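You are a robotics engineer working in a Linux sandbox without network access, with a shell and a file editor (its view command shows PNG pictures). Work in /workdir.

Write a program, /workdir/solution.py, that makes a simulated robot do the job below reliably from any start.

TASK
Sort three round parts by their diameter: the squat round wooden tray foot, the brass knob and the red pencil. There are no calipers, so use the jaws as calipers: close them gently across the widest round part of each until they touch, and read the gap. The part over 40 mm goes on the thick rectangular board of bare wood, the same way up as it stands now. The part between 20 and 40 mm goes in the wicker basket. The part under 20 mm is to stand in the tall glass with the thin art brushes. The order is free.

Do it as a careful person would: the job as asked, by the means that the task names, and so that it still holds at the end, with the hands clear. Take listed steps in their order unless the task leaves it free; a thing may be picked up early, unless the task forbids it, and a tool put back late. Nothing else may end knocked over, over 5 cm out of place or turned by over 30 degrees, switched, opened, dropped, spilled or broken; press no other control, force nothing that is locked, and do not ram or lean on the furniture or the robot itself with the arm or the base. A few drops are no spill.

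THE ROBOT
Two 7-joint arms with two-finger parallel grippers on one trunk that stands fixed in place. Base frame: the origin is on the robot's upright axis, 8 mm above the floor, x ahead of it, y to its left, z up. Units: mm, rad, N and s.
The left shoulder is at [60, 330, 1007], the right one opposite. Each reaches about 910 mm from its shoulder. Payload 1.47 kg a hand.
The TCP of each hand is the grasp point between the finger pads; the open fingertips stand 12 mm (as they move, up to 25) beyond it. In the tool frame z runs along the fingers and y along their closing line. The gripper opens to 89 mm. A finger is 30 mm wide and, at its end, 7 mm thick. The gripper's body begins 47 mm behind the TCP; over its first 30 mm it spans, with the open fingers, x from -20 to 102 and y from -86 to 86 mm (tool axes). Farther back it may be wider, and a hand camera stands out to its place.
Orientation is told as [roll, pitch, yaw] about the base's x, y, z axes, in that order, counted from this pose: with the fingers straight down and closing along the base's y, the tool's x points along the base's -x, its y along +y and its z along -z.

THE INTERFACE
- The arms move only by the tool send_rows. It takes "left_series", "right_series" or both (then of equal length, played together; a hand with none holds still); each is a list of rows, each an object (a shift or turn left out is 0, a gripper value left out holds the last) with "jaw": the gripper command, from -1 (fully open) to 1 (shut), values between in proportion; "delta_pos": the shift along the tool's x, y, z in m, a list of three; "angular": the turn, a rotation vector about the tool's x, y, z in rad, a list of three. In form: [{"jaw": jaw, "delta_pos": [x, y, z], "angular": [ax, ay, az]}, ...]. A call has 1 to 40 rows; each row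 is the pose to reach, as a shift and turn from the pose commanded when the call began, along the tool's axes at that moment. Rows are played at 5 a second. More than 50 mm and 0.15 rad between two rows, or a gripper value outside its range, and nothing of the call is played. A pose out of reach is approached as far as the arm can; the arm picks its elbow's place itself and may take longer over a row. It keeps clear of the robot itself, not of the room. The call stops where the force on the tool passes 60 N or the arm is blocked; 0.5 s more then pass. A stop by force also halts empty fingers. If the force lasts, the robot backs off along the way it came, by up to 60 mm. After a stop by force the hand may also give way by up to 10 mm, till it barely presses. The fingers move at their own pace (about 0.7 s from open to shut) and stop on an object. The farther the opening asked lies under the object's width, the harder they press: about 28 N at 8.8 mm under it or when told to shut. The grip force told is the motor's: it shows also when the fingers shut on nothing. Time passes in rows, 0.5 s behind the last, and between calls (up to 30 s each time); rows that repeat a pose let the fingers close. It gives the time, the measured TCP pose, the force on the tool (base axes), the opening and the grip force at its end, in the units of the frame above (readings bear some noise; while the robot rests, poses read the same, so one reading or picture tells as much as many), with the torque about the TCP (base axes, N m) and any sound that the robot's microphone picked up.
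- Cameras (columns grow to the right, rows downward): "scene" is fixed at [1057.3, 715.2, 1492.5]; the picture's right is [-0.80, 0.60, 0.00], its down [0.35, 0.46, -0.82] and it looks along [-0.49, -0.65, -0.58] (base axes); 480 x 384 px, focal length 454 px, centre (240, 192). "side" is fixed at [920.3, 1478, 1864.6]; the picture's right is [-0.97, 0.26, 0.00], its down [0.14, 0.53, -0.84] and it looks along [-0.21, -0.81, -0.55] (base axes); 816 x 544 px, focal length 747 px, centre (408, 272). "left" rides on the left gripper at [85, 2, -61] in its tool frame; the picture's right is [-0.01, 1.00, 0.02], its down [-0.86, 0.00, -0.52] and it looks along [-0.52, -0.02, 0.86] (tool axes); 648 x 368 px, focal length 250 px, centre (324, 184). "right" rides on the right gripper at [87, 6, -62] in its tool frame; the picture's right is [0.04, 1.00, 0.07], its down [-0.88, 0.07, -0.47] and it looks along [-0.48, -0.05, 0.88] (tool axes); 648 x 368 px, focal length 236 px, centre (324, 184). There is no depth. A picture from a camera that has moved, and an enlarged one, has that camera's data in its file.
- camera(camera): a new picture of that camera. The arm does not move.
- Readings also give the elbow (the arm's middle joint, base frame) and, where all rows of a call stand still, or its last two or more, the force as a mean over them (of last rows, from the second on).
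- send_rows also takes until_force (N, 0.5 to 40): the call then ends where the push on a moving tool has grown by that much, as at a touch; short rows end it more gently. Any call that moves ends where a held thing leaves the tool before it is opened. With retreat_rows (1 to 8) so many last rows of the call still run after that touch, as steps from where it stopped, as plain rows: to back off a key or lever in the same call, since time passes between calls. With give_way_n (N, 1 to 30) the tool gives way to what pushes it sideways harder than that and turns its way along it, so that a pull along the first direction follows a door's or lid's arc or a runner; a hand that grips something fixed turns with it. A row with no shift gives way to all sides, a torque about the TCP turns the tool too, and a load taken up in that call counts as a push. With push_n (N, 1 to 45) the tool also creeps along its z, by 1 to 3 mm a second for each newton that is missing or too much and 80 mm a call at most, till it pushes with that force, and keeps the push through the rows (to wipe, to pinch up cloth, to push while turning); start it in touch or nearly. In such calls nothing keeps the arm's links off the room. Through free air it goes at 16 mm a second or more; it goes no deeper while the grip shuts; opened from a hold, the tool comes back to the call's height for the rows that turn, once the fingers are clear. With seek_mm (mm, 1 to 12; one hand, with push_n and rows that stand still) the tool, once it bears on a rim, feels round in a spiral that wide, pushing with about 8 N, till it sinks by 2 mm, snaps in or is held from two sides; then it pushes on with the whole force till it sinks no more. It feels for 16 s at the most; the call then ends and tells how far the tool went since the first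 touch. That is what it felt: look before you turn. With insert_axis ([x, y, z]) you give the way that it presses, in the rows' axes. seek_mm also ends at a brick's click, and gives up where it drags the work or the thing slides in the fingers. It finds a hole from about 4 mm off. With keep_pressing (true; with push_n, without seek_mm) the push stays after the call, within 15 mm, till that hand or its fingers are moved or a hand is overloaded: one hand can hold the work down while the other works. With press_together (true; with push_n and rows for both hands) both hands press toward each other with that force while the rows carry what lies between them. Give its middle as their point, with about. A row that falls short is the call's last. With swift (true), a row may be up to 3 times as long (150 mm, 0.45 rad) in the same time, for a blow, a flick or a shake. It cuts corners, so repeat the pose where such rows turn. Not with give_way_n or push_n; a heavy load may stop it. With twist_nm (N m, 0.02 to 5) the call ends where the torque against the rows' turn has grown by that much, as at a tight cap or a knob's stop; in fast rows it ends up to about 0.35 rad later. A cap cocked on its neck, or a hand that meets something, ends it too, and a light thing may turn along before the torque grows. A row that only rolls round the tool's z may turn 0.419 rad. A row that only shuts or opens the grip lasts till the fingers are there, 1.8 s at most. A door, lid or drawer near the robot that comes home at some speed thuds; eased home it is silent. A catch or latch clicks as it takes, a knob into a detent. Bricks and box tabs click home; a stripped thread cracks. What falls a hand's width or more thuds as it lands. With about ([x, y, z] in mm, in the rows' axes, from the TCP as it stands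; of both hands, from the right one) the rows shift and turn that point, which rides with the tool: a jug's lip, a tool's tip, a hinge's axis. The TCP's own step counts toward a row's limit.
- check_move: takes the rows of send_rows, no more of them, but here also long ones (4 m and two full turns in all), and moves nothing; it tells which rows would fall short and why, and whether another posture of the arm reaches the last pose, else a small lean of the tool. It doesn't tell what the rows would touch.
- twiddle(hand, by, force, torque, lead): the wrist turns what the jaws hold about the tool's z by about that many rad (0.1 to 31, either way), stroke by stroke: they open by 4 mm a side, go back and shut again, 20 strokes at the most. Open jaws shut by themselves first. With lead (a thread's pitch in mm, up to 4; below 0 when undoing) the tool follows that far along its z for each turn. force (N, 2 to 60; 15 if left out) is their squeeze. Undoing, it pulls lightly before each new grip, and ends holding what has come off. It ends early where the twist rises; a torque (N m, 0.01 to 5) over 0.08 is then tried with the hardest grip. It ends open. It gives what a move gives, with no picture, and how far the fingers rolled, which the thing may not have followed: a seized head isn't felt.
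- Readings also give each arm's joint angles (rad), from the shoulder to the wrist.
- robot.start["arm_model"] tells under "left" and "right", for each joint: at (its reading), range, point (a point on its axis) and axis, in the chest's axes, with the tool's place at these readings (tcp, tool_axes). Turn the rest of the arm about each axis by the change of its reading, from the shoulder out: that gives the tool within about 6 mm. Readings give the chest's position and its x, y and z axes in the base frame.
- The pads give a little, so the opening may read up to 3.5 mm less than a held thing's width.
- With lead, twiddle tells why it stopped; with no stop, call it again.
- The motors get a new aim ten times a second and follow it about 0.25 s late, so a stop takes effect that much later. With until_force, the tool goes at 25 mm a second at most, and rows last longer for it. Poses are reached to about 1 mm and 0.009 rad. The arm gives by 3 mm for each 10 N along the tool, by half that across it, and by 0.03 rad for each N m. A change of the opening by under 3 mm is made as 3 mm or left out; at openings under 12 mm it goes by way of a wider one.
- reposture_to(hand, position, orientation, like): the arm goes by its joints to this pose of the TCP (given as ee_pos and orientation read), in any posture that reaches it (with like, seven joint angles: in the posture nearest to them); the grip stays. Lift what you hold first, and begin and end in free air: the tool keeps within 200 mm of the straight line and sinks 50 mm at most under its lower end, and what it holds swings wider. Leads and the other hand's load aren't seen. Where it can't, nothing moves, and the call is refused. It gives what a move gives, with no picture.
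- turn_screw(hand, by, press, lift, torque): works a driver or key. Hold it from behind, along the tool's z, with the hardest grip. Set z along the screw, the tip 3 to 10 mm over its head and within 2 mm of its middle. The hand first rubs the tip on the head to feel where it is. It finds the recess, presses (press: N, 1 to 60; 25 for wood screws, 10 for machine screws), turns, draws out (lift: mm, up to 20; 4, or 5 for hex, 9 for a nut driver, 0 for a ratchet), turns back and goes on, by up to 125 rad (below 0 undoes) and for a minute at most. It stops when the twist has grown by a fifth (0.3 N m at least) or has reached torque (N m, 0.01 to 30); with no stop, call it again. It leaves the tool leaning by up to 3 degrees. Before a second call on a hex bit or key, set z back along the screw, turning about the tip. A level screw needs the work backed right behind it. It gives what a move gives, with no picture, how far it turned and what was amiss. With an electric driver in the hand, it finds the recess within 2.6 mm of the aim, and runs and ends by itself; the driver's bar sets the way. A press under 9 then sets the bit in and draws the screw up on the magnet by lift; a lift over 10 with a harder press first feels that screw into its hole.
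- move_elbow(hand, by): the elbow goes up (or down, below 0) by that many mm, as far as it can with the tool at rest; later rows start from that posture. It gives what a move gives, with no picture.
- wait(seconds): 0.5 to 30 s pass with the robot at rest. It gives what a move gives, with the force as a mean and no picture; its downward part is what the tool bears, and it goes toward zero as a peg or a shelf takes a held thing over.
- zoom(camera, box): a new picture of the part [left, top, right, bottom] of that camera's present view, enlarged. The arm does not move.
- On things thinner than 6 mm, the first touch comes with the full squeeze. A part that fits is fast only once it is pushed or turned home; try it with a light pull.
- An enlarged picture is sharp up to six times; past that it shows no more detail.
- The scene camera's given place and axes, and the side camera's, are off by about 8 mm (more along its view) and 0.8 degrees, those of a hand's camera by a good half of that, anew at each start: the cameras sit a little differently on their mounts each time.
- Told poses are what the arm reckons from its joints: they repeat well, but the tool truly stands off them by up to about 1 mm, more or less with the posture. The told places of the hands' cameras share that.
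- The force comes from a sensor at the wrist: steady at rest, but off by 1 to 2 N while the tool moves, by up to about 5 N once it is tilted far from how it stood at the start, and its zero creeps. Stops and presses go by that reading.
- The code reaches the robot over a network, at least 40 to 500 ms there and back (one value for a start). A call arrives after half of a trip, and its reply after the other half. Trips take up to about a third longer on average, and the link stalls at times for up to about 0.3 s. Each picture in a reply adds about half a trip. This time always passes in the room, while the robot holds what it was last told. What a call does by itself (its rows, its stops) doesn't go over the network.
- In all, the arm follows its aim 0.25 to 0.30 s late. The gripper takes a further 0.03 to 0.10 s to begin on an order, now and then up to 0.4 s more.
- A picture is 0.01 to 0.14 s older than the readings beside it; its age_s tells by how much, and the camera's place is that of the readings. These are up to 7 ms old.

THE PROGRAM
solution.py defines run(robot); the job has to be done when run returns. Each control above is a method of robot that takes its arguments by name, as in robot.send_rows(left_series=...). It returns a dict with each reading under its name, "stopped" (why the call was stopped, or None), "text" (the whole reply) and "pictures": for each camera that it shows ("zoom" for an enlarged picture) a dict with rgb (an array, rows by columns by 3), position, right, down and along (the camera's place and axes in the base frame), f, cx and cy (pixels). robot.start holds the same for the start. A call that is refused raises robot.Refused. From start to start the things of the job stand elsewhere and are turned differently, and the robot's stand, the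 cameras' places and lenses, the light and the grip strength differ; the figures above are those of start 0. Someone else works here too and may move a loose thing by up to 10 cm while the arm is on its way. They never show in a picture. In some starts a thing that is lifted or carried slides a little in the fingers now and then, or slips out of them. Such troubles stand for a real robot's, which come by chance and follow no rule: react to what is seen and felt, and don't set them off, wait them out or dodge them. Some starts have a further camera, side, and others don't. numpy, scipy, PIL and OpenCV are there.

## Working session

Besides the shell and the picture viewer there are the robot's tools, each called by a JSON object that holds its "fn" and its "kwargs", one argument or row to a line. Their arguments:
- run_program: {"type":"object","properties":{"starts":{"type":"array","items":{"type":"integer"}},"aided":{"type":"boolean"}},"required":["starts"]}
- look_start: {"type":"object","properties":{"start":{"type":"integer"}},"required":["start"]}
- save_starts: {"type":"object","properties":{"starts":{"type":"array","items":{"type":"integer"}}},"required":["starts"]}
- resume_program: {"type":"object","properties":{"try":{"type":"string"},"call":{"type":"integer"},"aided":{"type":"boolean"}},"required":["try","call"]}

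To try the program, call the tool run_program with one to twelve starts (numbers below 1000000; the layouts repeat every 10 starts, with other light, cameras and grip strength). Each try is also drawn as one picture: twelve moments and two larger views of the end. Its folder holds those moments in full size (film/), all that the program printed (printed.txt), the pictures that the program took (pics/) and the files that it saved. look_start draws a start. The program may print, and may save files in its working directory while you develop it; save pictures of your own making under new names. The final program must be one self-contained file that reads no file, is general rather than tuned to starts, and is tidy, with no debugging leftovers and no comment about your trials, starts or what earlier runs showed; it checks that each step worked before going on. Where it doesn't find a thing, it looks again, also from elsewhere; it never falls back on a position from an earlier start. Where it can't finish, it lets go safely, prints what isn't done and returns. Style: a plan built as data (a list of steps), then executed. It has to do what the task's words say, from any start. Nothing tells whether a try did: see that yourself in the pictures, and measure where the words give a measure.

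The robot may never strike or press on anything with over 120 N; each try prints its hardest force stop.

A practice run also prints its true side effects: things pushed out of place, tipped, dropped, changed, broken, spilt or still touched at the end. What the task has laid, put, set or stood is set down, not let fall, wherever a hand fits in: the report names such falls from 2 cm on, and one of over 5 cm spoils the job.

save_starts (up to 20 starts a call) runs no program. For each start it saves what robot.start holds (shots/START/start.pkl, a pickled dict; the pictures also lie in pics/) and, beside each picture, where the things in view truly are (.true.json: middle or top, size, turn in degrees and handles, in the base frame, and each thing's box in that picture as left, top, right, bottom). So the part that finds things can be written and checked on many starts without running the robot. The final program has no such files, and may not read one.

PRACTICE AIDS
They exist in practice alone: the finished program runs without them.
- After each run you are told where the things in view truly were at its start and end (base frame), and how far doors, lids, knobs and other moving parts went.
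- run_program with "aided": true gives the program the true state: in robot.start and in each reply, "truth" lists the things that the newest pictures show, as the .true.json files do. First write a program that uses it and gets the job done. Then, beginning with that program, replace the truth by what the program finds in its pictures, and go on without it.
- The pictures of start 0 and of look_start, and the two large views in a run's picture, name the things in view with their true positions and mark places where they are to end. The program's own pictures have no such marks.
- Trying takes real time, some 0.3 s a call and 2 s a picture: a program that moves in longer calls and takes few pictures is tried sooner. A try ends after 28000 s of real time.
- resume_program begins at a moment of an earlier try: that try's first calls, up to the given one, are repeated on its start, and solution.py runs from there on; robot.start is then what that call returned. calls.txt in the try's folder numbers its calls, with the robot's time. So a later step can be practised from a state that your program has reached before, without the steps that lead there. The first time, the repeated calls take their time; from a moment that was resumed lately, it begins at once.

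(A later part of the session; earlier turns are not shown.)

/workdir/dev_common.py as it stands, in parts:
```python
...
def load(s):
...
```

View /workdir/v/side0.png

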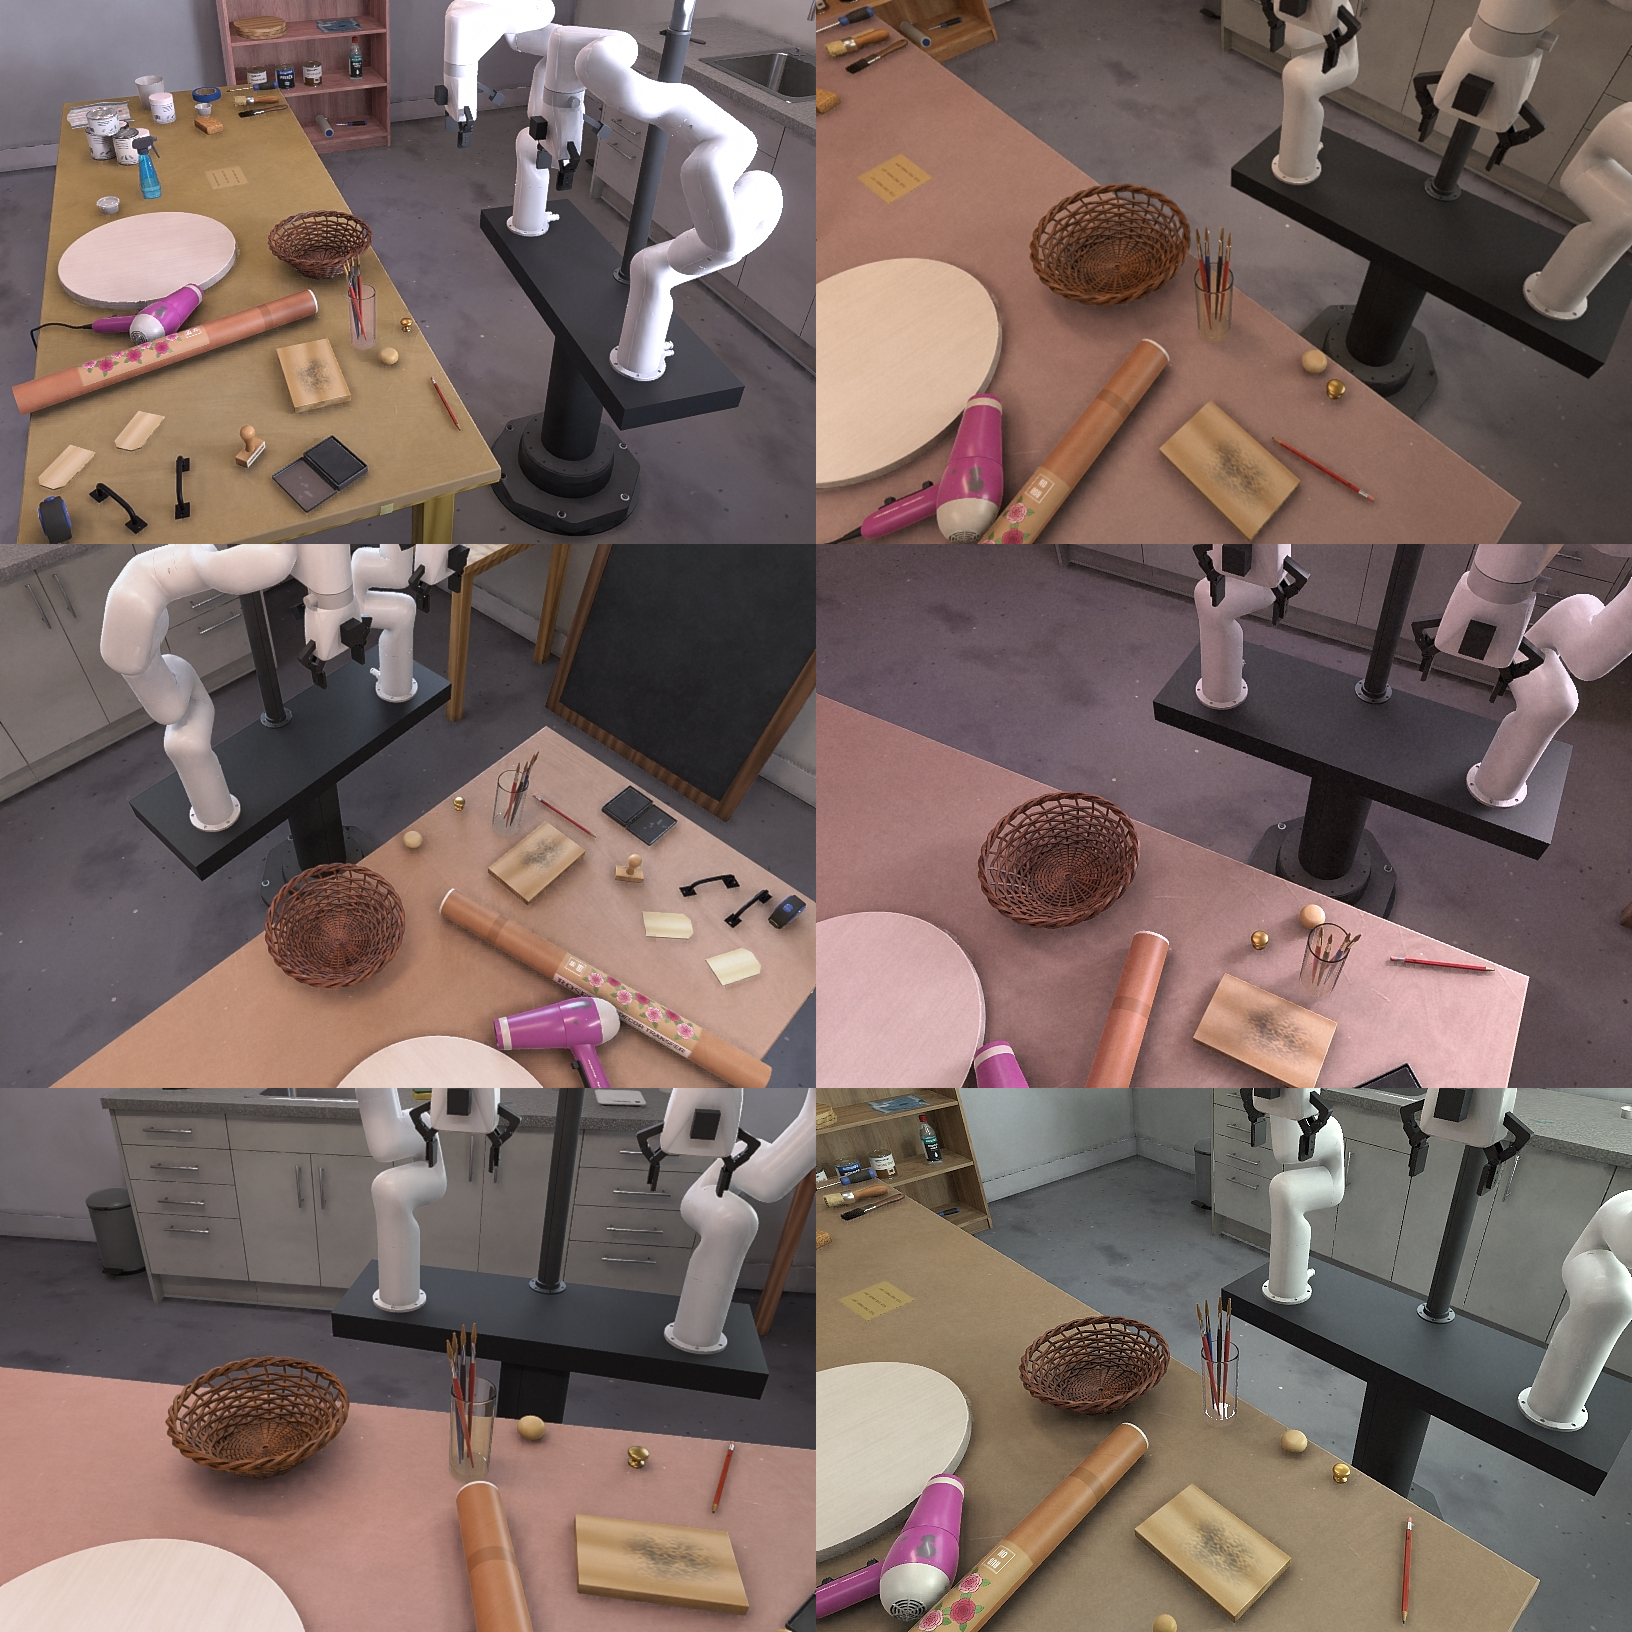

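View /workdir/v/side1.png

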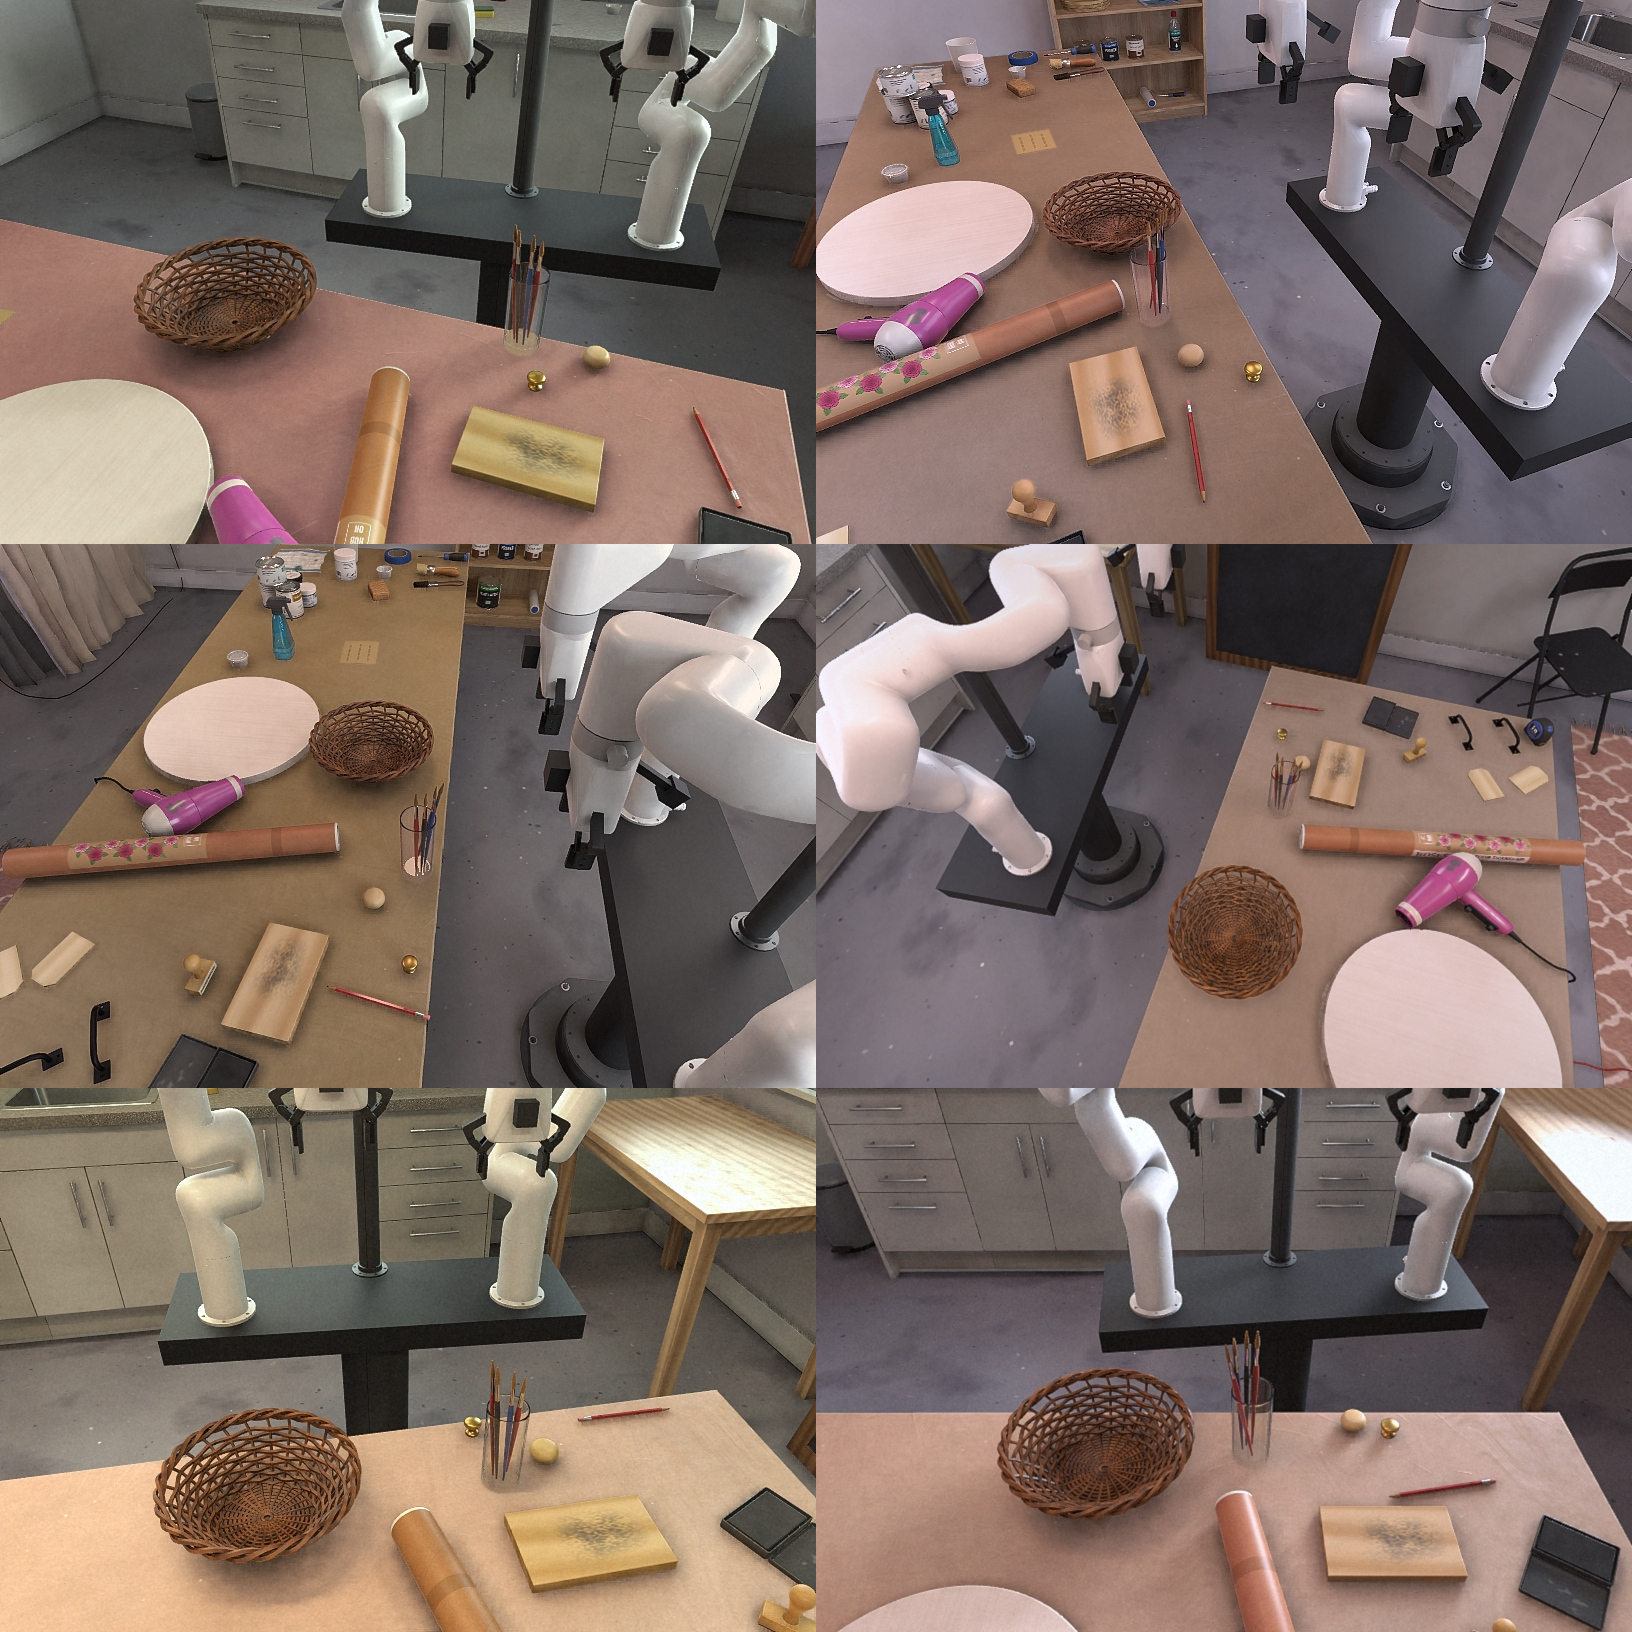

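View /workdir/v/left0.png

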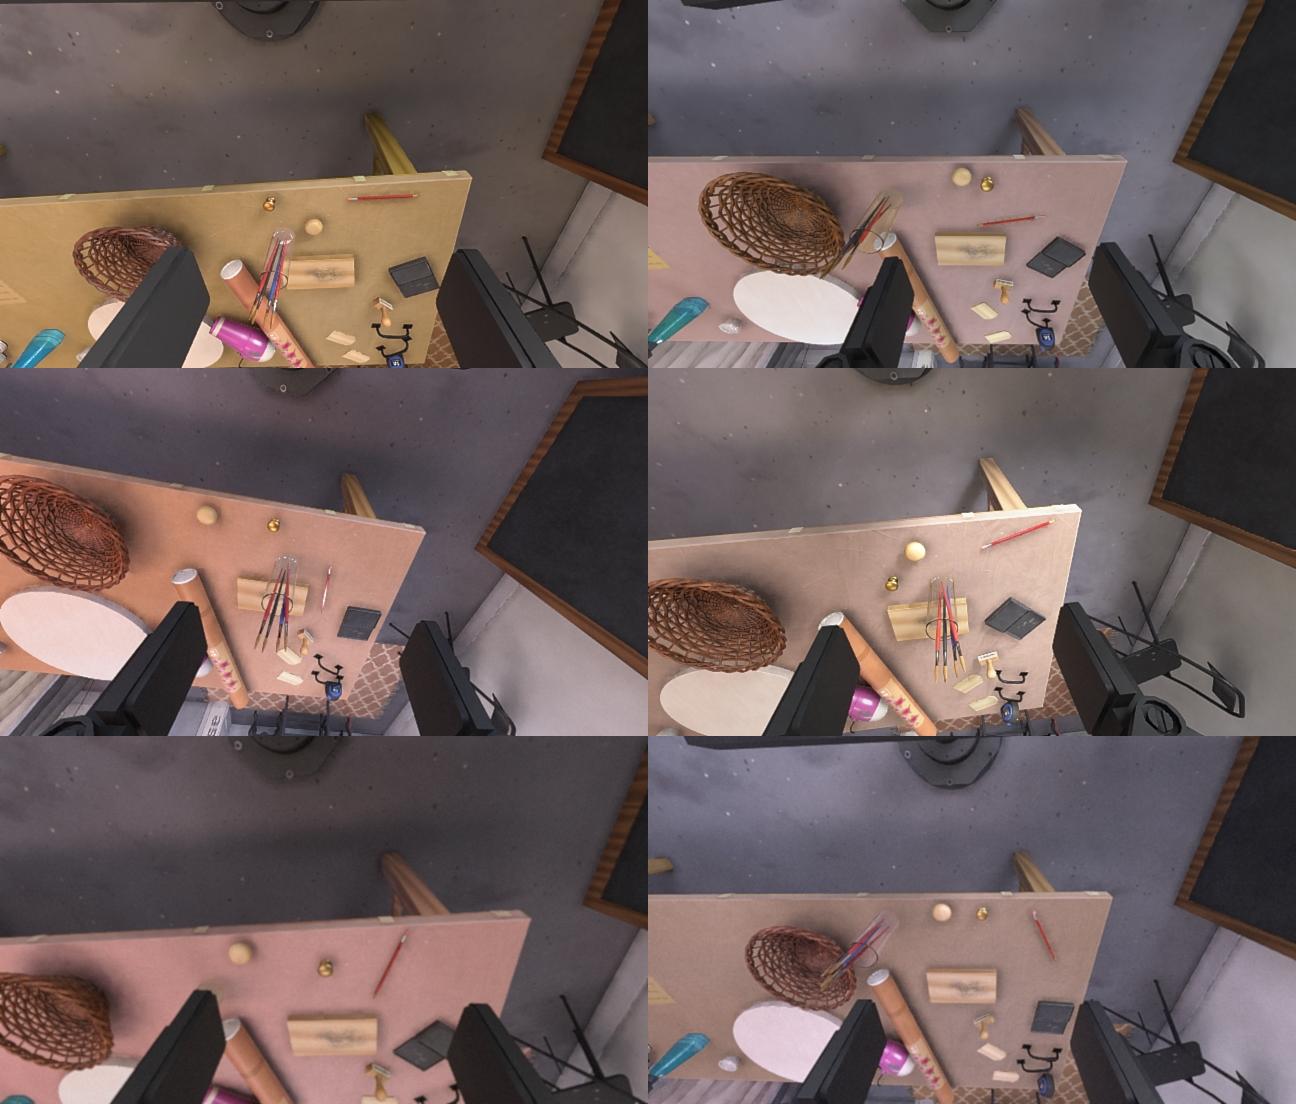

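```bash
cd /workdir; cat > solution.py <<'E'
import numpy as np, pickle, time
from scipy.spatial.transform import Rotation as Rot
R0=np.diag([-1.,1,-1])
def pose(r,h): return np.array(r[h+'_ee_pos']), Rot.from_euler('xyz',r[h+'_orientation']).as_matrix()@R0
def tool(az,tilt,flip=False):
    z=np.array([np.sin(tilt)*np.cos(az),np.sin(tilt)*np.sin(az),-np.cos(tilt)])
    x=np.array([np.cos(tilt)*np.cos(az),np.cos(tilt)*np.sin(az),np.sin(tilt)])
    if flip: x=-x
    return np.c_[x,np.cross(z,x),z]
def rows(p0,R0_,p,R,jaw=None,n=None):
    d=R0_.T@(np.array(p)-p0); w=Rot.from_matrix(R0_.T@R).as_rotvec()
    n=n or max(1,int(np.ceil(max(np.linalg.norm(d)/40,np.linalg.norm(w)/.14))))
    out=[dict(delta_pos=(d*k/n/1000).tolist(),angular=(w*k/n).tolist()) for k in range(1,n+1)]
    if jaw is not None:
        for o in out:o['jaw']=jaw
    return out
def run(robot):
    r=robot.start
    print([a for a in dir(robot) if not a.startswith('_')])
    P={}
    def show(r): print({k:v for k,v in r.items() if k not in('pictures','truth')}, list(r.get('pictures',{})))
    c=robot.check_move(left_series=rows(*pose(r,'left'),[560,200,1150],tool(-.2,.5),n=2)); show(c)
    c=robot.check_move(left_series=rows(*pose(r,'left'),[960,200,850],tool(3.14,0),n=4)); show(c)
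    t=time.time()
    r=robot.reposture_to(hand='left',position=[560,200,1150],orientation=Rot.from_matrix(tool(0,.52)@R0).as_euler('xyz').tolist()); show(r); print(time.time()-t)
    r=robot.reposture_to(hand='right',position=[560,-300,1150],orientation=Rot.from_matrix(tool(0,.52)@R0).as_euler('xyz').tolist()); show(r)
    c=robot.camera(camera='left'); show(c); P['l0']=c['pictures']['left']
    c=robot.zoom(camera='left',box=[162,20,486,204]); show(c); P['lz']=c['pictures']['zoom']; print({k:(v if k!='rgb' else v.shape) for k,v in P['lz'].items()})
    c=robot.zoom(camera='left',box=[0,0,648,368]); P['lz2']=c['pictures']['zoom']; print({k:(v if k!='rgb' else v.shape) for k,v in P['lz2'].items()})
    c=robot.zoom(camera='left',box=[140,0,508,368]); P['lz3']=c['pictures']['zoom']; print({k:(v if k!='rgb' else v.shape) for k,v in P['lz3'].items()})
    c=robot.camera(camera='right'); P['r0']=c['pictures']['right']
    r=robot.send_rows(left_series=rows(*pose(r,'left'),[560,100,1150],tool(0,.52),jaw=1)); show(r)
    c=robot.camera(camera='left'); P['l1']=c['pictures']['left']
    # gripper portraits
    cam=robot.start['pictures']['side']
    v=np.array([520,200,1120])-cam['position']; az=np.arctan2(v[1],v[0])
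    def zoomat(name,p):
        q=np.array(p)-cam['position']; z=q@cam['along']; u=cam['cx']+cam['f']*(q@cam['right'])/z; w=cam['cy']+cam['f']*(q@cam['down'])/z
        s=170*cam['f']/z
        c=robot.zoom(camera='side',box=[int(u-s),max(0,int(w-s)),int(u+s),int(w+s)]); P[name]=dict(c['pictures']['zoom'],pose=pose(r,'left'),width=r['left_width'])
    vv=v/np.linalg.norm(v); hor=np.array([-np.sin(az),np.cos(az),0]); dn=np.cross(hor,vv); dn*=-np.sign(dn[2])
    for name,x in [('prof',hor),('front',vv)]:
        R=np.c_[x,np.cross(dn,x),dn]
        for jaw in(-1,0,.8):
            r=robot.send_rows(left_series=rows(*pose(r,'left'),[520,200,1100],R,jaw=jaw)); r=robot.wait(seconds=1)
            print(jaw,r['left_width'],pose(r,'left')[0],r['left_gripper_force'])
            zoomat(f'{name}{jaw}',pose(r,'left')[0]-90*dn)
    pickle.dump(P,open('probe.pkl','wb'))
E
```

```text
(no output)
```

{"fn": "run_program", "kwargs": {
  "starts": [0],
  "aided": true
}}

```text
start 0: the program ran to its end; ended at 33 s after 29 calls; force stops 0; side effects: none; picture: runs/002_start0/film.png
truly, at the start (base frame, mm): wooden tray foot middle [629.0, 223.0, 795.0], turned -133.0 degrees; sample board middle [802.0, 234.0, 791.0], turned -86.0 degrees; spare drawer knob middle [560.0, 122.0, 796.0], turned -33.0 degrees; wicker basket middle [708.0, -203.0, 830.0], turned -176.0 degrees; pencil middle [547.0, 388.0, 786.0], turned 94.0 degrees; tall glass middle [669.0, 144.0, 853.0], turned -107.0 degrees; art brush middle [669.0, 124.0, 902.0], turned -89.0 degrees; art brush middle [680.0, 127.0, 902.0], turned -57.0 degrees
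truly, at the end (base frame, mm): wooden tray foot middle [629.0, 223.0, 795.0], turned -133.0 degrees; sample board middle [802.0, 234.0, 791.0], turned -86.0 degrees; spare drawer knob middle [560.0, 122.0, 796.0], turned -33.0 degrees; wicker basket middle [708.0, -203.0, 830.0], turned -176.0 degrees; pencil middle [547.0, 388.0, 786.0], turned 94.0 degrees; tall glass middle [669.0, 144.0, 853.0], turned -107.0 degrees; art brush middle [669.0, 124.0, 902.0], turned -89.0 degrees; art brush middle [686.0, 152.0, 900.0], turned -13.0 degrees; art brush middle [680.0, 127.0, 902.0], turned -57.0 degrees; art brush middle [690.0, 140.0, 902.0], turned -10.0 degrees; tube cap middle [766.0, -4.0, 813.0], turned 107.0 degrees
': array([-0.0233,  0.0188, -0.9996]), 'f': 498.9, 'cx': 324.0, 'cy': 328.0, 'age_s': 0.034, 'rgb': (368, 648, 3)}
{'position': array([ 602.8,  196.7, 1245.4]), 'right': array([ 9.000e-04, -9.998e-01, -1.890e-02]), 'down': array([-0.9997, -0.0013,  0.0232]), 'along': array([-0.0233,  0.0189, -0.9996]), 'f': 249.5, 'cx': 324.0, 'cy': 184.0, 'age_s': 0.041, 'rgb': (368, 648, 3)}
{'position': array([ 602.7,  196.7, 1245.4]), 'right': array([ 9.000e-04, -9.998e-01, -1.890e-02]), 'down': array([-0.9997, -0.0013,  0.0231]), 'along': array([-0.0233,  0.0189, -0.9996]), 'f': 249.5, 'cx': 324.0, 'cy': 184.0, 'age_s': 0.024, 'rgb': (368, 648, 3)}
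{'stopped': None, 'text': "time: 10.4\nleft_ee_pos: [560.5, 100.2, 1149.9]\nleft_orientation: [-0.002, 0.522, -3.138]\nleft_ft_force: [1.2, 0.4, -0.1]\nleft_torque: [-0.03, 0.16, -0.01]\nleft_width: 0.0\nleft_gripper_force: 22.0\nleft_joint angles: [-0.862, -0.34, 1.182, 1.812, 0.154, 0.97, 0.328]\nleft_elbow: [45.0, 238.1, 1290.0]\nright_ee_pos: [559.8, -300.0, 1150.1]\nright_orientation: [0.002, 0.524, -3.14]\nright_ft_force: [0.0, -0.5, -0.1]\nright_torque: [0.07, -0.02, 0.04]\nright_width: 88.7\nright_gripper_force: 0.1\nright_joint angles: [-0.995, -0.511, 0.831, 2.007, 0.524, 0.997, -0.311]\nright_elbow: [31.1, -215.0, 1280.1]\nleft joints allow a turn about the tool's z of: [3.491, -3.316]\nchest position: [0.1, 0.2, 1007.2]\nchest axes: [[1.0, 0.0, -0.0001], [0.0, 1.0, 0.0], [0.0001, 0.0, 1.0]]", 'time': 10.4, 'left_ee_pos': [560.5, 100.2, 1149.9], 'left_orientation': [-0.002, 0.522, -3.138], 'left_ft_force': [1.2, 0.4, -0.1], 'left_torque': [-0.03, 0.16, -0.01], 'left_width': 0.0, 'left_gripper_force': 22.0, 'left_joint angles': [-0.862, -0.34, 1.182, 1.812, 0.154, 0.97, 0.328], 'left_elbow': [45.0, 238.1, 1290.0], 'right_ee_pos': [559.8, -300.0, 1150.1], 'right_orientation': [0.002, 0.524, -3.14], 'right_ft_force': [0.0, -0.5, -0.1], 'right_torque': [0.07, -0.02, 0.04], 'right_width': 88.7, 'right_gripper_force': 0.1, 'right_joint angles': [-0.995, -0.511, 0.831, 2.007, 0.524, 0.997, -0.311], 'right_elbow': [31.1, -215.0, 1280.1], "left joints allow a turn about the tool's z of": [3.491, -3.316], 'chest position': [0.1, 0.2, 1007.2], 'chest axes': [[1.0, 0.0, -0.0001], [0.0, 1.0, 0.0], [0.0001, 0.0, 1.0]]} []
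-1 88.7 [ 520.4  199.5 1099.8] 0.0
0 45.0 [ 519.4  200.3 1100.1] 0.0
0.8 9.6 [ 520.4  199.7 1100.2] 0.1
-1 88.7 [ 519.7  200.5 1099.6] 0.0
0 44.3 [ 520.4  199.9 1100.1] 0.1
0.8 8.7 [ 519.6  200.6 1100. ] 0.0
```

```bash
cd /workdir; ls -R runs/002_start0 | head -60; cut -c1-700 runs/002_start0/printed.txt | head -9; cat runs/002_start0/calls.txt | cut -c1-150 | head -14; python3 -c "
import pickle,cv2,numpy as np
P=pickle.load(open('runs/002_start0/probe.pkl','rb'))
for k,v in P.items(): print(k,v['rgb'].shape,v['f'],v['cx'],v['cy'])
cv2.imwrite('v/a.png',np.vstack([np.hstack([P['l0']['rgb'],P['lz']['rgb']]),np.hstack([P['l1']['rgb'],P['r0']['rgb']])])[...,::-1])
"
```

```text
runs/002_start0:
calls.txt
film
film.png
pics
printed.txt
probe.pkl
solution.py

runs/002_start0/film:
00_0s.png
01_7s.png
02_7s.png
03_13s.png
04_13s.png
05_19s.png
06_19s.png
07_24s.png
08_24s.png
09_29s.png
10_29s.png
11_33s.png

runs/002_start0/pics:
000_left.json
000_left.png
000_right.json
000_right.png
000_scene.json
000_scene.png
000_side.json
000_side.png
006_left.json
006_left.png
007_zoom.json
007_zoom.png
008_zoom.json
008_zoom.png
009_zoom.json
009_zoom.png
010_right.json
010_right.png
012_left.json
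012_left.png
016_zoom.json
016_zoom.png
019_zoom.json
019_zoom.png
023_zoom.json
023_zoom.png
027_zoom.json
027_zoom.png
031_zoom.json
031_zoom.png
034_zoom.json
034_zoom.png
['Refused', 'start']
{'stopped': None, 'text': 'every row is in reach', 'every row is in reach': ''} []
{'stopped': None, 'text': 'left hand would fall short: row 3, 4 (row 3: joint 1 at its end (1 is at the shoulder); short by 61.0 mm and 0.0 rad; no clear posture reaches the last pose from here)', 'left hand would fall short': 'row 3, 4 (row 3: joint 1 at its end (1 is at the shoulder); short by 61.0 mm and 0.0 rad; no clear posture reaches the last pose from here)'} []
{'stopped': None, 'text': 'time: 3.9\nleft_ee_pos: [560.1, 200.1, 1150.1]\nleft_orientation: [0.003, 0.518, -3.14]\nleft_ft_force: [0.1, -0.1, 0.0]\nleft_torque: [0.01, 0.01, 0.02]\nleft_width: 88.7\nleft_gripper_force: 0.1\nleft_joint angles: [-0.744, -0.407, 0.864, 1.955, 0.283, 0.946, 0.054]\nleft_elbow: [25.0, 243.0, 1290.1]\nright_ee_pos: [383.9, -79.2, 1176.0]\nright_orientation: [0.0, -0.001, 0.0]\nright_ft_force: [-0.1, -0.4, -0.1]\nright_torque: [0.07, -0.02, 0.0]\nright_width: 88.7\nright_gripper_force: 0.2\nright_joint angles: [0.653, -0.169, 0.007, 1.62, 0.0, 1.689, -2.482]\nright_elbow: [62.1, -327.8, 1305.1]\nchest position: [-0.0, 0.2, 1007.2]\nchest axes: [[1.0, 0.0, 0.0], [0
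1.9754602909088135
{'stopped': None, 'text': 'time: 7.3\nleft_ee_pos: [559.8, 200.2, 1150.0]\nleft_orientation: [0.002, 0.52, -3.142]\nleft_ft_force: [0.1, -0.1, -0.1]\nleft_torque: [0.01, 0.0, 0.02]\nleft_width: 88.7\nleft_gripper_force: 0.0\nleft_joint angles: [-0.742, -0.408, 0.862, 1.957, 0.283, 0.946, 0.054]\nleft_elbow: [24.0, 242.9, 1289.1]\nright_ee_pos: [559.9, -300.5, 1150.0]\nright_orientation: [0.0, 0.524, 3.14]\nright_ft_force: [0.0, -0.6, -0.3]\nright_torque: [0.08, -0.01, 0.04]\nright_width: 88.7\nright_gripper_force: 0.1\nright_joint angles: [-0.997, -0.51, 0.833, 2.007, 0.524, 0.997, -0.309]\nright_elbow: [32.0, -215.0, 1280.0]\nchest position: [-0.0, 0.2, 1007.2]\nchest axes: [[1.0, 0.0, 0.0]
{'stopped': None, 'text': 'taken', 'taken': ''} ['left']
{'stopped': None, 'text': '2.00 times; it has an f, cx and cy of its own', '2.00 times; it has an f, cx and cy of its own': ''} ['zoom']
{'position': array([ 602.8,  196.7, 1245.4]), 'right': array([ 8.000e-04, -9.998e-01, -1.880e-02]), 'down': array([-0.9997, -0.0012,  0.0232]), 'along': array([-0.0233,  0.0188, -0.9996]), 'f': 498.9, 'cx': 324.0, 'cy': 328.0, 'age_s': 0.034, 'rgb': (368, 648, 3)}
1 0.2 s check_move
2 0.4 s check_move
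3 3.9 s reposture_to
4 7.3 s reposture_to
5 7.5 s camera
6 7.9 s zoom
7 8.2 s zoom
8 8.6 s zoom
9 8.9 s camera
10 10.4 s send_rows
11 10.6 s camera
12 12.8 s send_rows
13 14.5 s wait
14 14.8 s zoom
l0 (368, 648, 3) 249.5 324.0 184.0
lz (368, 648, 3) 498.9 324.0 328.0
lz2 (368, 648, 3) 249.5 324.0 184.0
lz3 (368, 648, 3) 249.5 324.0 184.0
r0 (368, 648, 3) 236.3 324.0 184.0
l1 (368, 648, 3) 249.5 324.0 184.0
prof-1 (544, 816, 3) 2449.0 313.0 563.7
prof0 (544, 816, 3) 2449.0 311.3 563.7
prof0.8 (544, 816, 3) 2449.0 313.0 563.7
front-1 (544, 816, 3) 2449.0 313.0 563.7
front0 (544, 816, 3) 2449.0 313.0 563.7
front0.8 (544, 816, 3) 2449.0 311.3 563.7
```

View /workdir/v/a.png

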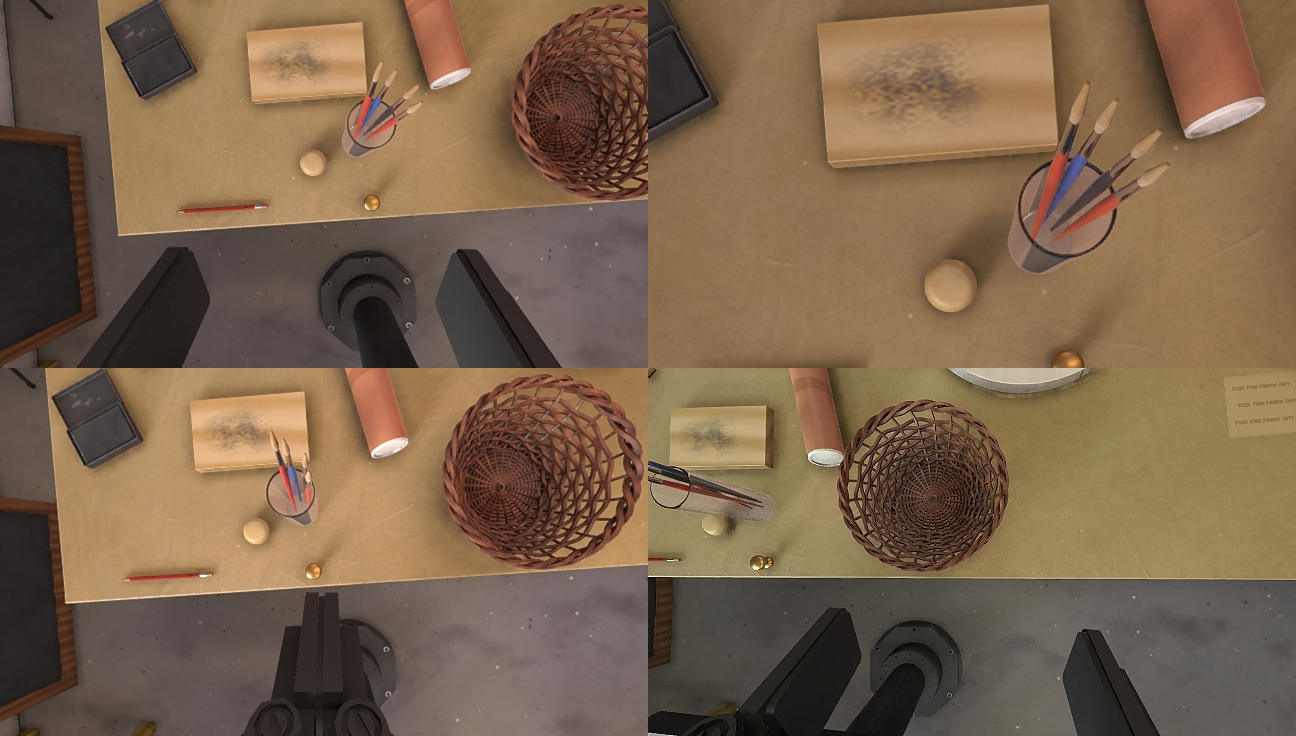

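```bash
cd /workdir; python3 -c "
import pickle,cv2,numpy as np
P=pickle.load(open('runs/002_start0/probe.pkl','rb'))
out=[]
for name,ax in [('prof',0),('front',1)]:
  row=[]
  for j in (-1,0,.8):
    c=P[f'{name}{j}']; p,R=c['pose']
    a,z=np.meshgrid(np.arange(-130,130,.5),np.arange(-220,50,.5))
    W=p+a[...,None]*R[:,ax]+z[...,None]*R[:,2]-c['position']
    d=W@c['along']
    im=cv2.remap(c['rgb'],(c['cx']+c['f']*(W@c['right'])/d).astype('f4'),(c['cy']+c['f']*(W@c['down'])/d).astype('f4'),1)
    im=(255*(im/255.)**.7).astype('u1')
    for g in range(-120,130,20): 
        for h in range(-220,50,20): cv2.circle(im,(2*(g+130),2*(h+220)),3 if g==0 and h==0 else 1,(255,0,0) if g%100==0 or h%100==0 else (0,255,0),-1)
    row.append(im)
  out.append(np.hstack(row))
cv2.imwrite('v/a.png',np.vstack(out)[...,::-1])
"
```

```text
(no output)
```

View /workdir/v/a.png

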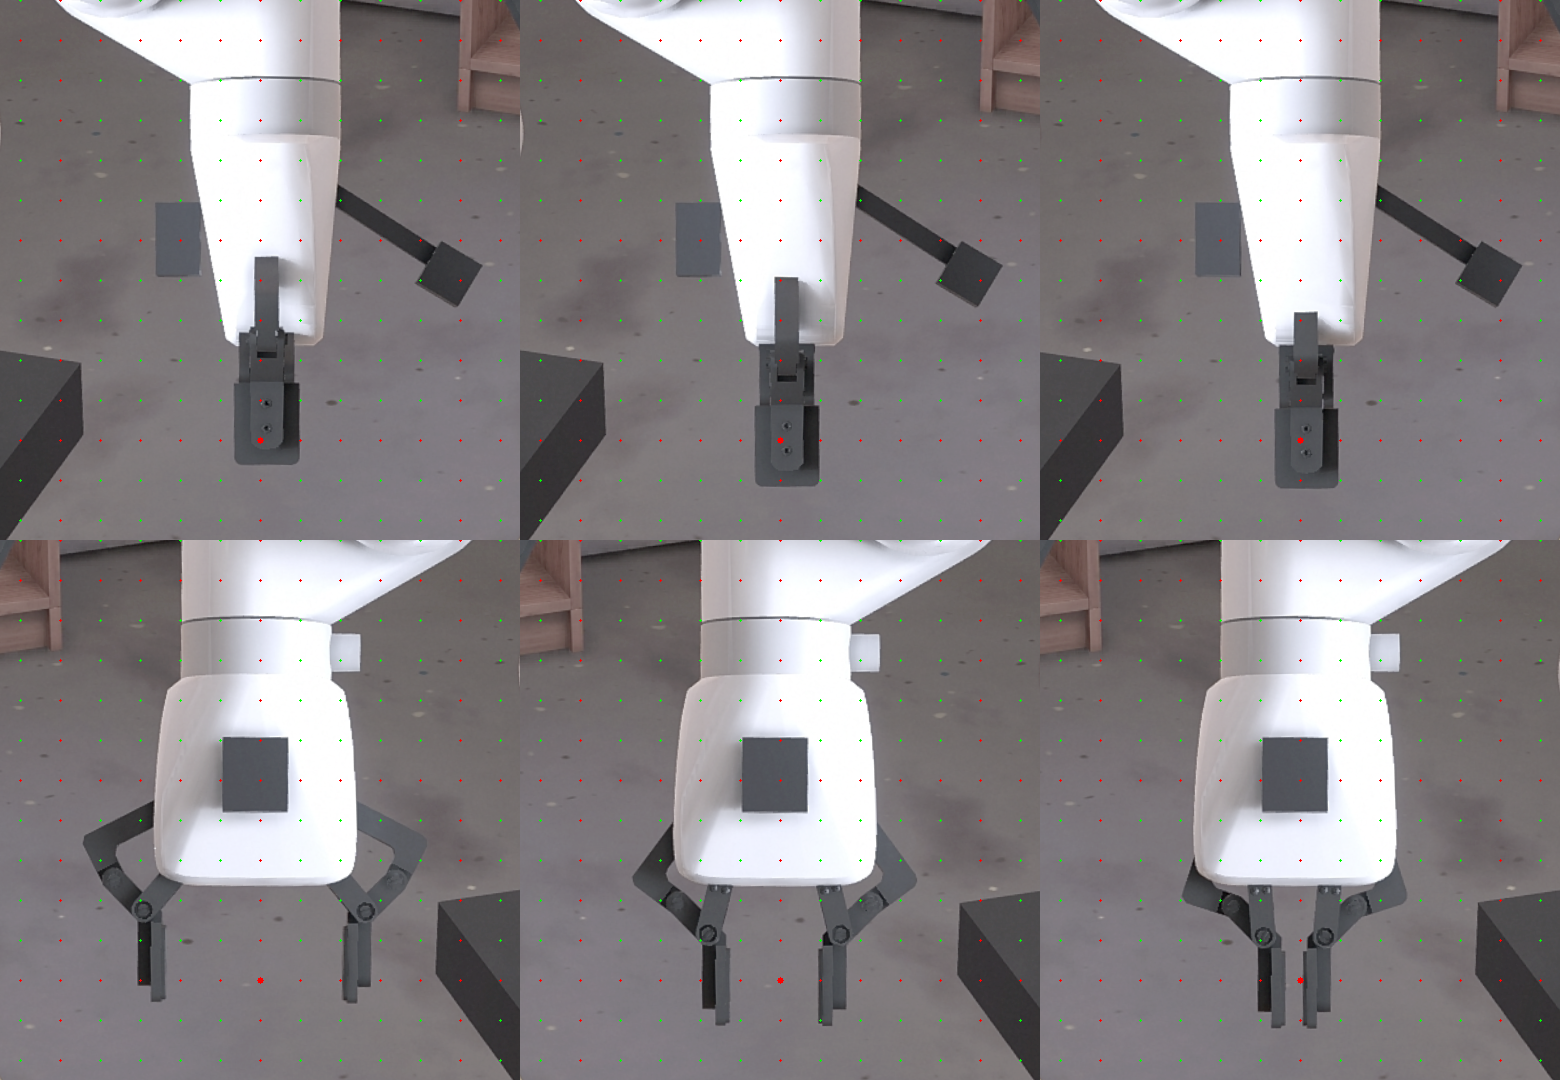

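```bash
cd /workdir; cat > solution.py <<'E'
import numpy as np, pickle, time
from scipy.spatial.transform import Rotation as Rot
R0=np.diag([-1.,1,-1])
H=('left','right')
def pose(r,h): return np.array(r[h+'_ee_pos']), Rot.from_euler('xyz',r[h+'_orientation']).as_matrix()@R0
def tool(az,tilt):
    z=np.array([np.sin(tilt)*np.cos(az),np.sin(tilt)*np.sin(az),-np.cos(tilt)])
    x=np.array([np.cos(tilt)*np.cos(az),np.cos(tilt)*np.sin(az),np.sin(tilt)])
    return np.c_[x,np.cross(z,x),z]
def unit(v): return np.array(v,float)/np.linalg.norm(v)
def run(robot):
    r=robot.start
    out=dict(start=robot.start,views=[],zooms={})
    he={}
    for h in H:
        p,R=pose(r,h); c=r['pictures'][h]
        he[h]=(R.T@(c['position']-p),R.T@np.c_[c['right'],c['down'],c['along']])
        out['views'].append(dict(c,hand=h,pose=(p,R)))
    for h,s in zip(H,(1,-1)):
        r=robot.reposture_to(hand=h,position=[440,s*300,1200],orientation=Rot.from_matrix(tool(0,.52)@R0).as_euler('xyz').tolist(),like=[0,-.6,0,1.7,0,1,0])
        print(r[h+'_joint angles'])
    def view(h,eye,at,az):
        z=unit(np.r_[at,790]-eye); up=np.array([np.cos(az),np.sin(az),0]); x=unit(np.cross(z,up)); C=np.c_[x,np.cross(z,x),z]
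        R=C@he[h][1].T
        return np.array(eye)-R@he[h][0],R
    def go(T):
        nonlocal r
        D={}
        for h,(p,R) in T.items():
            p0,Ra=pose(r,h); D[h]=Ra.T@(p-p0),Rot.from_matrix(Ra.T@R).as_rotvec()
        n=int(np.ceil(max(max(np.linalg.norm(d)/40,np.linalg.norm(w)/.14) for d,w in D.values())))
        r=robot.send_rows(**{h+'_series':[dict(delta_pos=(d*min(k,n)/n/1000).tolist(),angular=(w*min(k,n)/n).tolist()) for k in range(1,n+2)] for h,(d,w) in D.items()})
        for h in T: print(h,r['stopped'],np.round(pose(r,h)[0]-T[h][0],1),np.round(T[h][0]),r[h+'_joint angles'])
    S=[(((430,220,1260),(680,150),0),((430,-200,1260),(680,-150),0)),
       (((620,400,1250),(650,250),.3),((600,-90,1270),(640,-60),.6)),
       (((720,220,1270),(680,200),0),((720,-220,1270),(680,-200),0)),
       (((600,70,1270),(640,60),-.6),((620,-420,1250),(650,-280),-.3))]
    truth={}
    for st in S:
        go({h:view(h,*a) for h,a in zip(H,st)})
        for h in H:
            c=robot.camera(camera=h); out['views'].append(dict(c['pictures'][h],hand=h,pose=pose(r,h)))
            for t in c.get('truth',[]) if isinstance(c.get('truth'),list) else c['truth']['things']: truth[t['name'],tuple(t['centre']) if 'brush' in t['name'] else 0]=t
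    out['truth']=list(truth.values())
    cam=out['views'][-2]
    for n,k in [('wooden tray foot',6),('spare drawer knob',6),('tall glass',2.5)]:
        q=np.array(truth[n,0]['centre'])+[0,0,50*('glass' in n)]-cam['position']; z=q@cam['along']; u=cam['cx']+cam['f']*(q@cam['right'])/z; w=cam['cy']+cam['f']*(q@cam['down'])/z
        out['zooms'][n]=dict(robot.zoom(camera='left',box=[max(0,u-324/k),max(0,w-184/k),min(648,u+324/k),min(368,w+184/k)])['pictures']['zoom'],hand='left',pose=pose(r,'left'))
    pickle.dump(out,open('survey.pkl','wb'))
E
```

```text
(no output)
```

{"fn": "run_program", "kwargs": {
  "starts": [0,4],
  "aided": true
}}

```text
start 0: the program ran to its end; ended at 20 s after 17 calls; force stops 0; side effects: none; picture: runs/003_start0/film.png
truly, at the start (base frame, mm): wooden tray foot middle [629.0, 223.0, 795.0], turned -133.0 degrees; sample board middle [802.0, 234.0, 791.0], turned -86.0 degrees; spare drawer knob middle [560.0, 122.0, 796.0], turned -33.0 degrees; wicker basket middle [708.0, -203.0, 830.0], turned -176.0 degrees; pencil middle [547.0, 388.0, 786.0], turned 94.0 degrees; tall glass middle [669.0, 144.0, 853.0], turned -107.0 degrees; art brush middle [669.0, 124.0, 902.0], turned -89.0 degrees; art brush middle [680.0, 127.0, 902.0], turned -57.0 degrees
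truly, at the end (base frame, mm): wooden tray foot middle [629.0, 223.0, 795.0], turned -133.0 degrees; sample board middle [802.0, 234.0, 791.0], turned -86.0 degrees; spare drawer knob middle [560.0, 122.0, 796.0], turned -33.0 degrees; wicker basket middle [708.0, -203.0, 830.0], turned -176.0 degrees; pencil middle [547.0, 388.0, 786.0], turned 94.0 degrees; tall glass middle [669.0, 144.0, 853.0], turned -107.0 degrees; art brush middle [669.0, 124.0, 902.0], turned -89.0 degrees; art brush middle [680.0, 127.0, 902.0], turned -57.0 degrees; art brush middle [690.0, 140.0, 902.0], turned -10.0 degrees; art brush middle [686.0, 152.0, 900.0], turned -13.0 degrees; tube cap middle [766.0, -4.0, 813.0], turned 107.0 degrees
[0.426, -0.688, -0.194, 2.143, -0.26, 1.173, 0.281]
[0.428, -0.689, -0.194, 2.145, -0.262, 1.173, 0.288]
left None [-0.1  0.5  0.1] [ 439.  206. 1157.] [0.253, -0.922, 0.084, 2.712, -0.403, 0.356, 0.731]
right None [-1.4 -0.1 -0.5] [ 432. -185. 1155.] [0.232, -0.883, 0.22, 2.627, -0.445, 0.525, 0.871]
left None [ 0.6 -0.8 -0.2] [ 587.  360. 1159.] [0.508, -0.291, -0.545, 1.984, 0.023, 0.827, 0.311]
right None [ 1.7  0.4 -1.1] [ 567. -108. 1171.] [0.663, -0.171, -0.239, 1.881, -0.012, 0.831, -0.117]
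left None [0.4 0.1 0.5] [ 672.  218. 1177.] [0.585, 0.187, -0.454, 1.4, 0.068, 1.11, 0.159]
right None [-0.4 -0.5  1.1] [ 665. -213. 1180.] [0.51, 0.211, -0.328, 1.325, -0.049, 1.213, 0.272]
left None [-0.2  0.1  0.4] [ 576.   92. 1171.] [0.726, -0.14, -0.304, 1.857, 0.089, 0.806, -0.236]
right None [-0.8  0.5  0.8] [ 581. -376. 1162.] [0.429, -0.246, -0.483, 1.899, -0.037, 0.958, 0.37]

start 4: the program ran to its end; ended at 23 s after 17 calls; force stops 0; side effects: none; picture: runs/003_start4/film.png
truly, at the start (base frame, mm): wooden tray foot middle [543.0, 33.0, 809.0], turned 151.0 degrees; sample board middle [768.0, 221.0, 805.0], turned -84.0 degrees; spare drawer knob middle [570.0, 199.0, 809.0], turned 160.0 degrees; wicker basket middle [695.0, -365.0, 842.0], turned -48.0 degrees; pencil middle [566.0, 325.0, 800.0], turned -14.0 degrees; tall glass middle [652.0, -47.0, 871.0], turned -180.0 degrees; art brush middle [632.0, -54.0, 923.0], turned -161.0 degrees; art brush middle [638.0, -64.0, 923.0], turned -130.0 degrees; art brush middle [655.0, -69.0, 923.0], turned -83.0 degrees; art brush middle [666.0, -62.0, 921.0], turned -86.0 degrees
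truly, at the end (base frame, mm): wooden tray foot middle [543.0, 33.0, 809.0], turned 151.0 degrees; sample board middle [768.0, 221.0, 805.0], turned -84.0 degrees; spare drawer knob middle [570.0, 199.0, 809.0], turned 160.0 degrees; wicker basket middle [695.0, -365.0, 842.0], turned -48.0 degrees; pencil middle [566.0, 325.0, 800.0], turned -14.0 degrees; tall glass middle [652.0, -47.0, 871.0], turned -180.0 degrees; art brush middle [632.0, -54.0, 923.0], turned -161.0 degrees; art brush middle [638.0, -64.0, 923.0], turned -130.0 degrees; art brush middle [655.0, -69.0, 923.0], turned -83.0 degrees; art brush middle [666.0, -62.0, 921.0], turned -86.0 degrees; tube cap middle [739.0, -18.0, 827.0], turned 109.0 degrees
[0.415, -0.691, -0.185, 2.149, -0.255, 1.169, 0.279]
[0.428, -0.691, -0.19, 2.145, -0.265, 1.176, 0.286]
left None [ 0.2 -0.5 -0.4] [ 432.  203. 1152.] [0.335, -0.925, 0.03, 2.695, -0.368, 0.433, 0.658]
right None [ 0.2  0.6 -0.6] [ 430. -186. 1154.] [0.271, -0.876, 0.173, 2.616, -0.389, 0.541, 0.843]
left None [0.2 1.4 1.4] [ 579.  355. 1160.] [0.541, -0.295, -0.585, 1.953, 0.07, 0.904, 0.251]
right None [0.4 0.4 0.4] [ 566. -110. 1171.] [0.696, -0.155, -0.288, 1.838, 0.044, 0.901, -0.127]
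left None [-1.4 -0.8  0.6] [ 663.  215. 1177.] [0.607, 0.206, -0.503, 1.353, 0.145, 1.203, 0.082]
right None [-0.9 -0.4  0.4] [ 663. -214. 1180.] [0.532, 0.244, -0.391, 1.267, 0.033, 1.278, 0.262]
left None [ 1.2 -0.7 -1.1] [ 567.   95. 1169.] [0.761, -0.124, -0.344, 1.81, 0.101, 0.906, -0.271]
right None [ 0.3 -0.2 -0.9] [ 579. -376. 1162.] [0.463, -0.236, -0.541, 1.88, 0.038, 0.991, 0.351]
```

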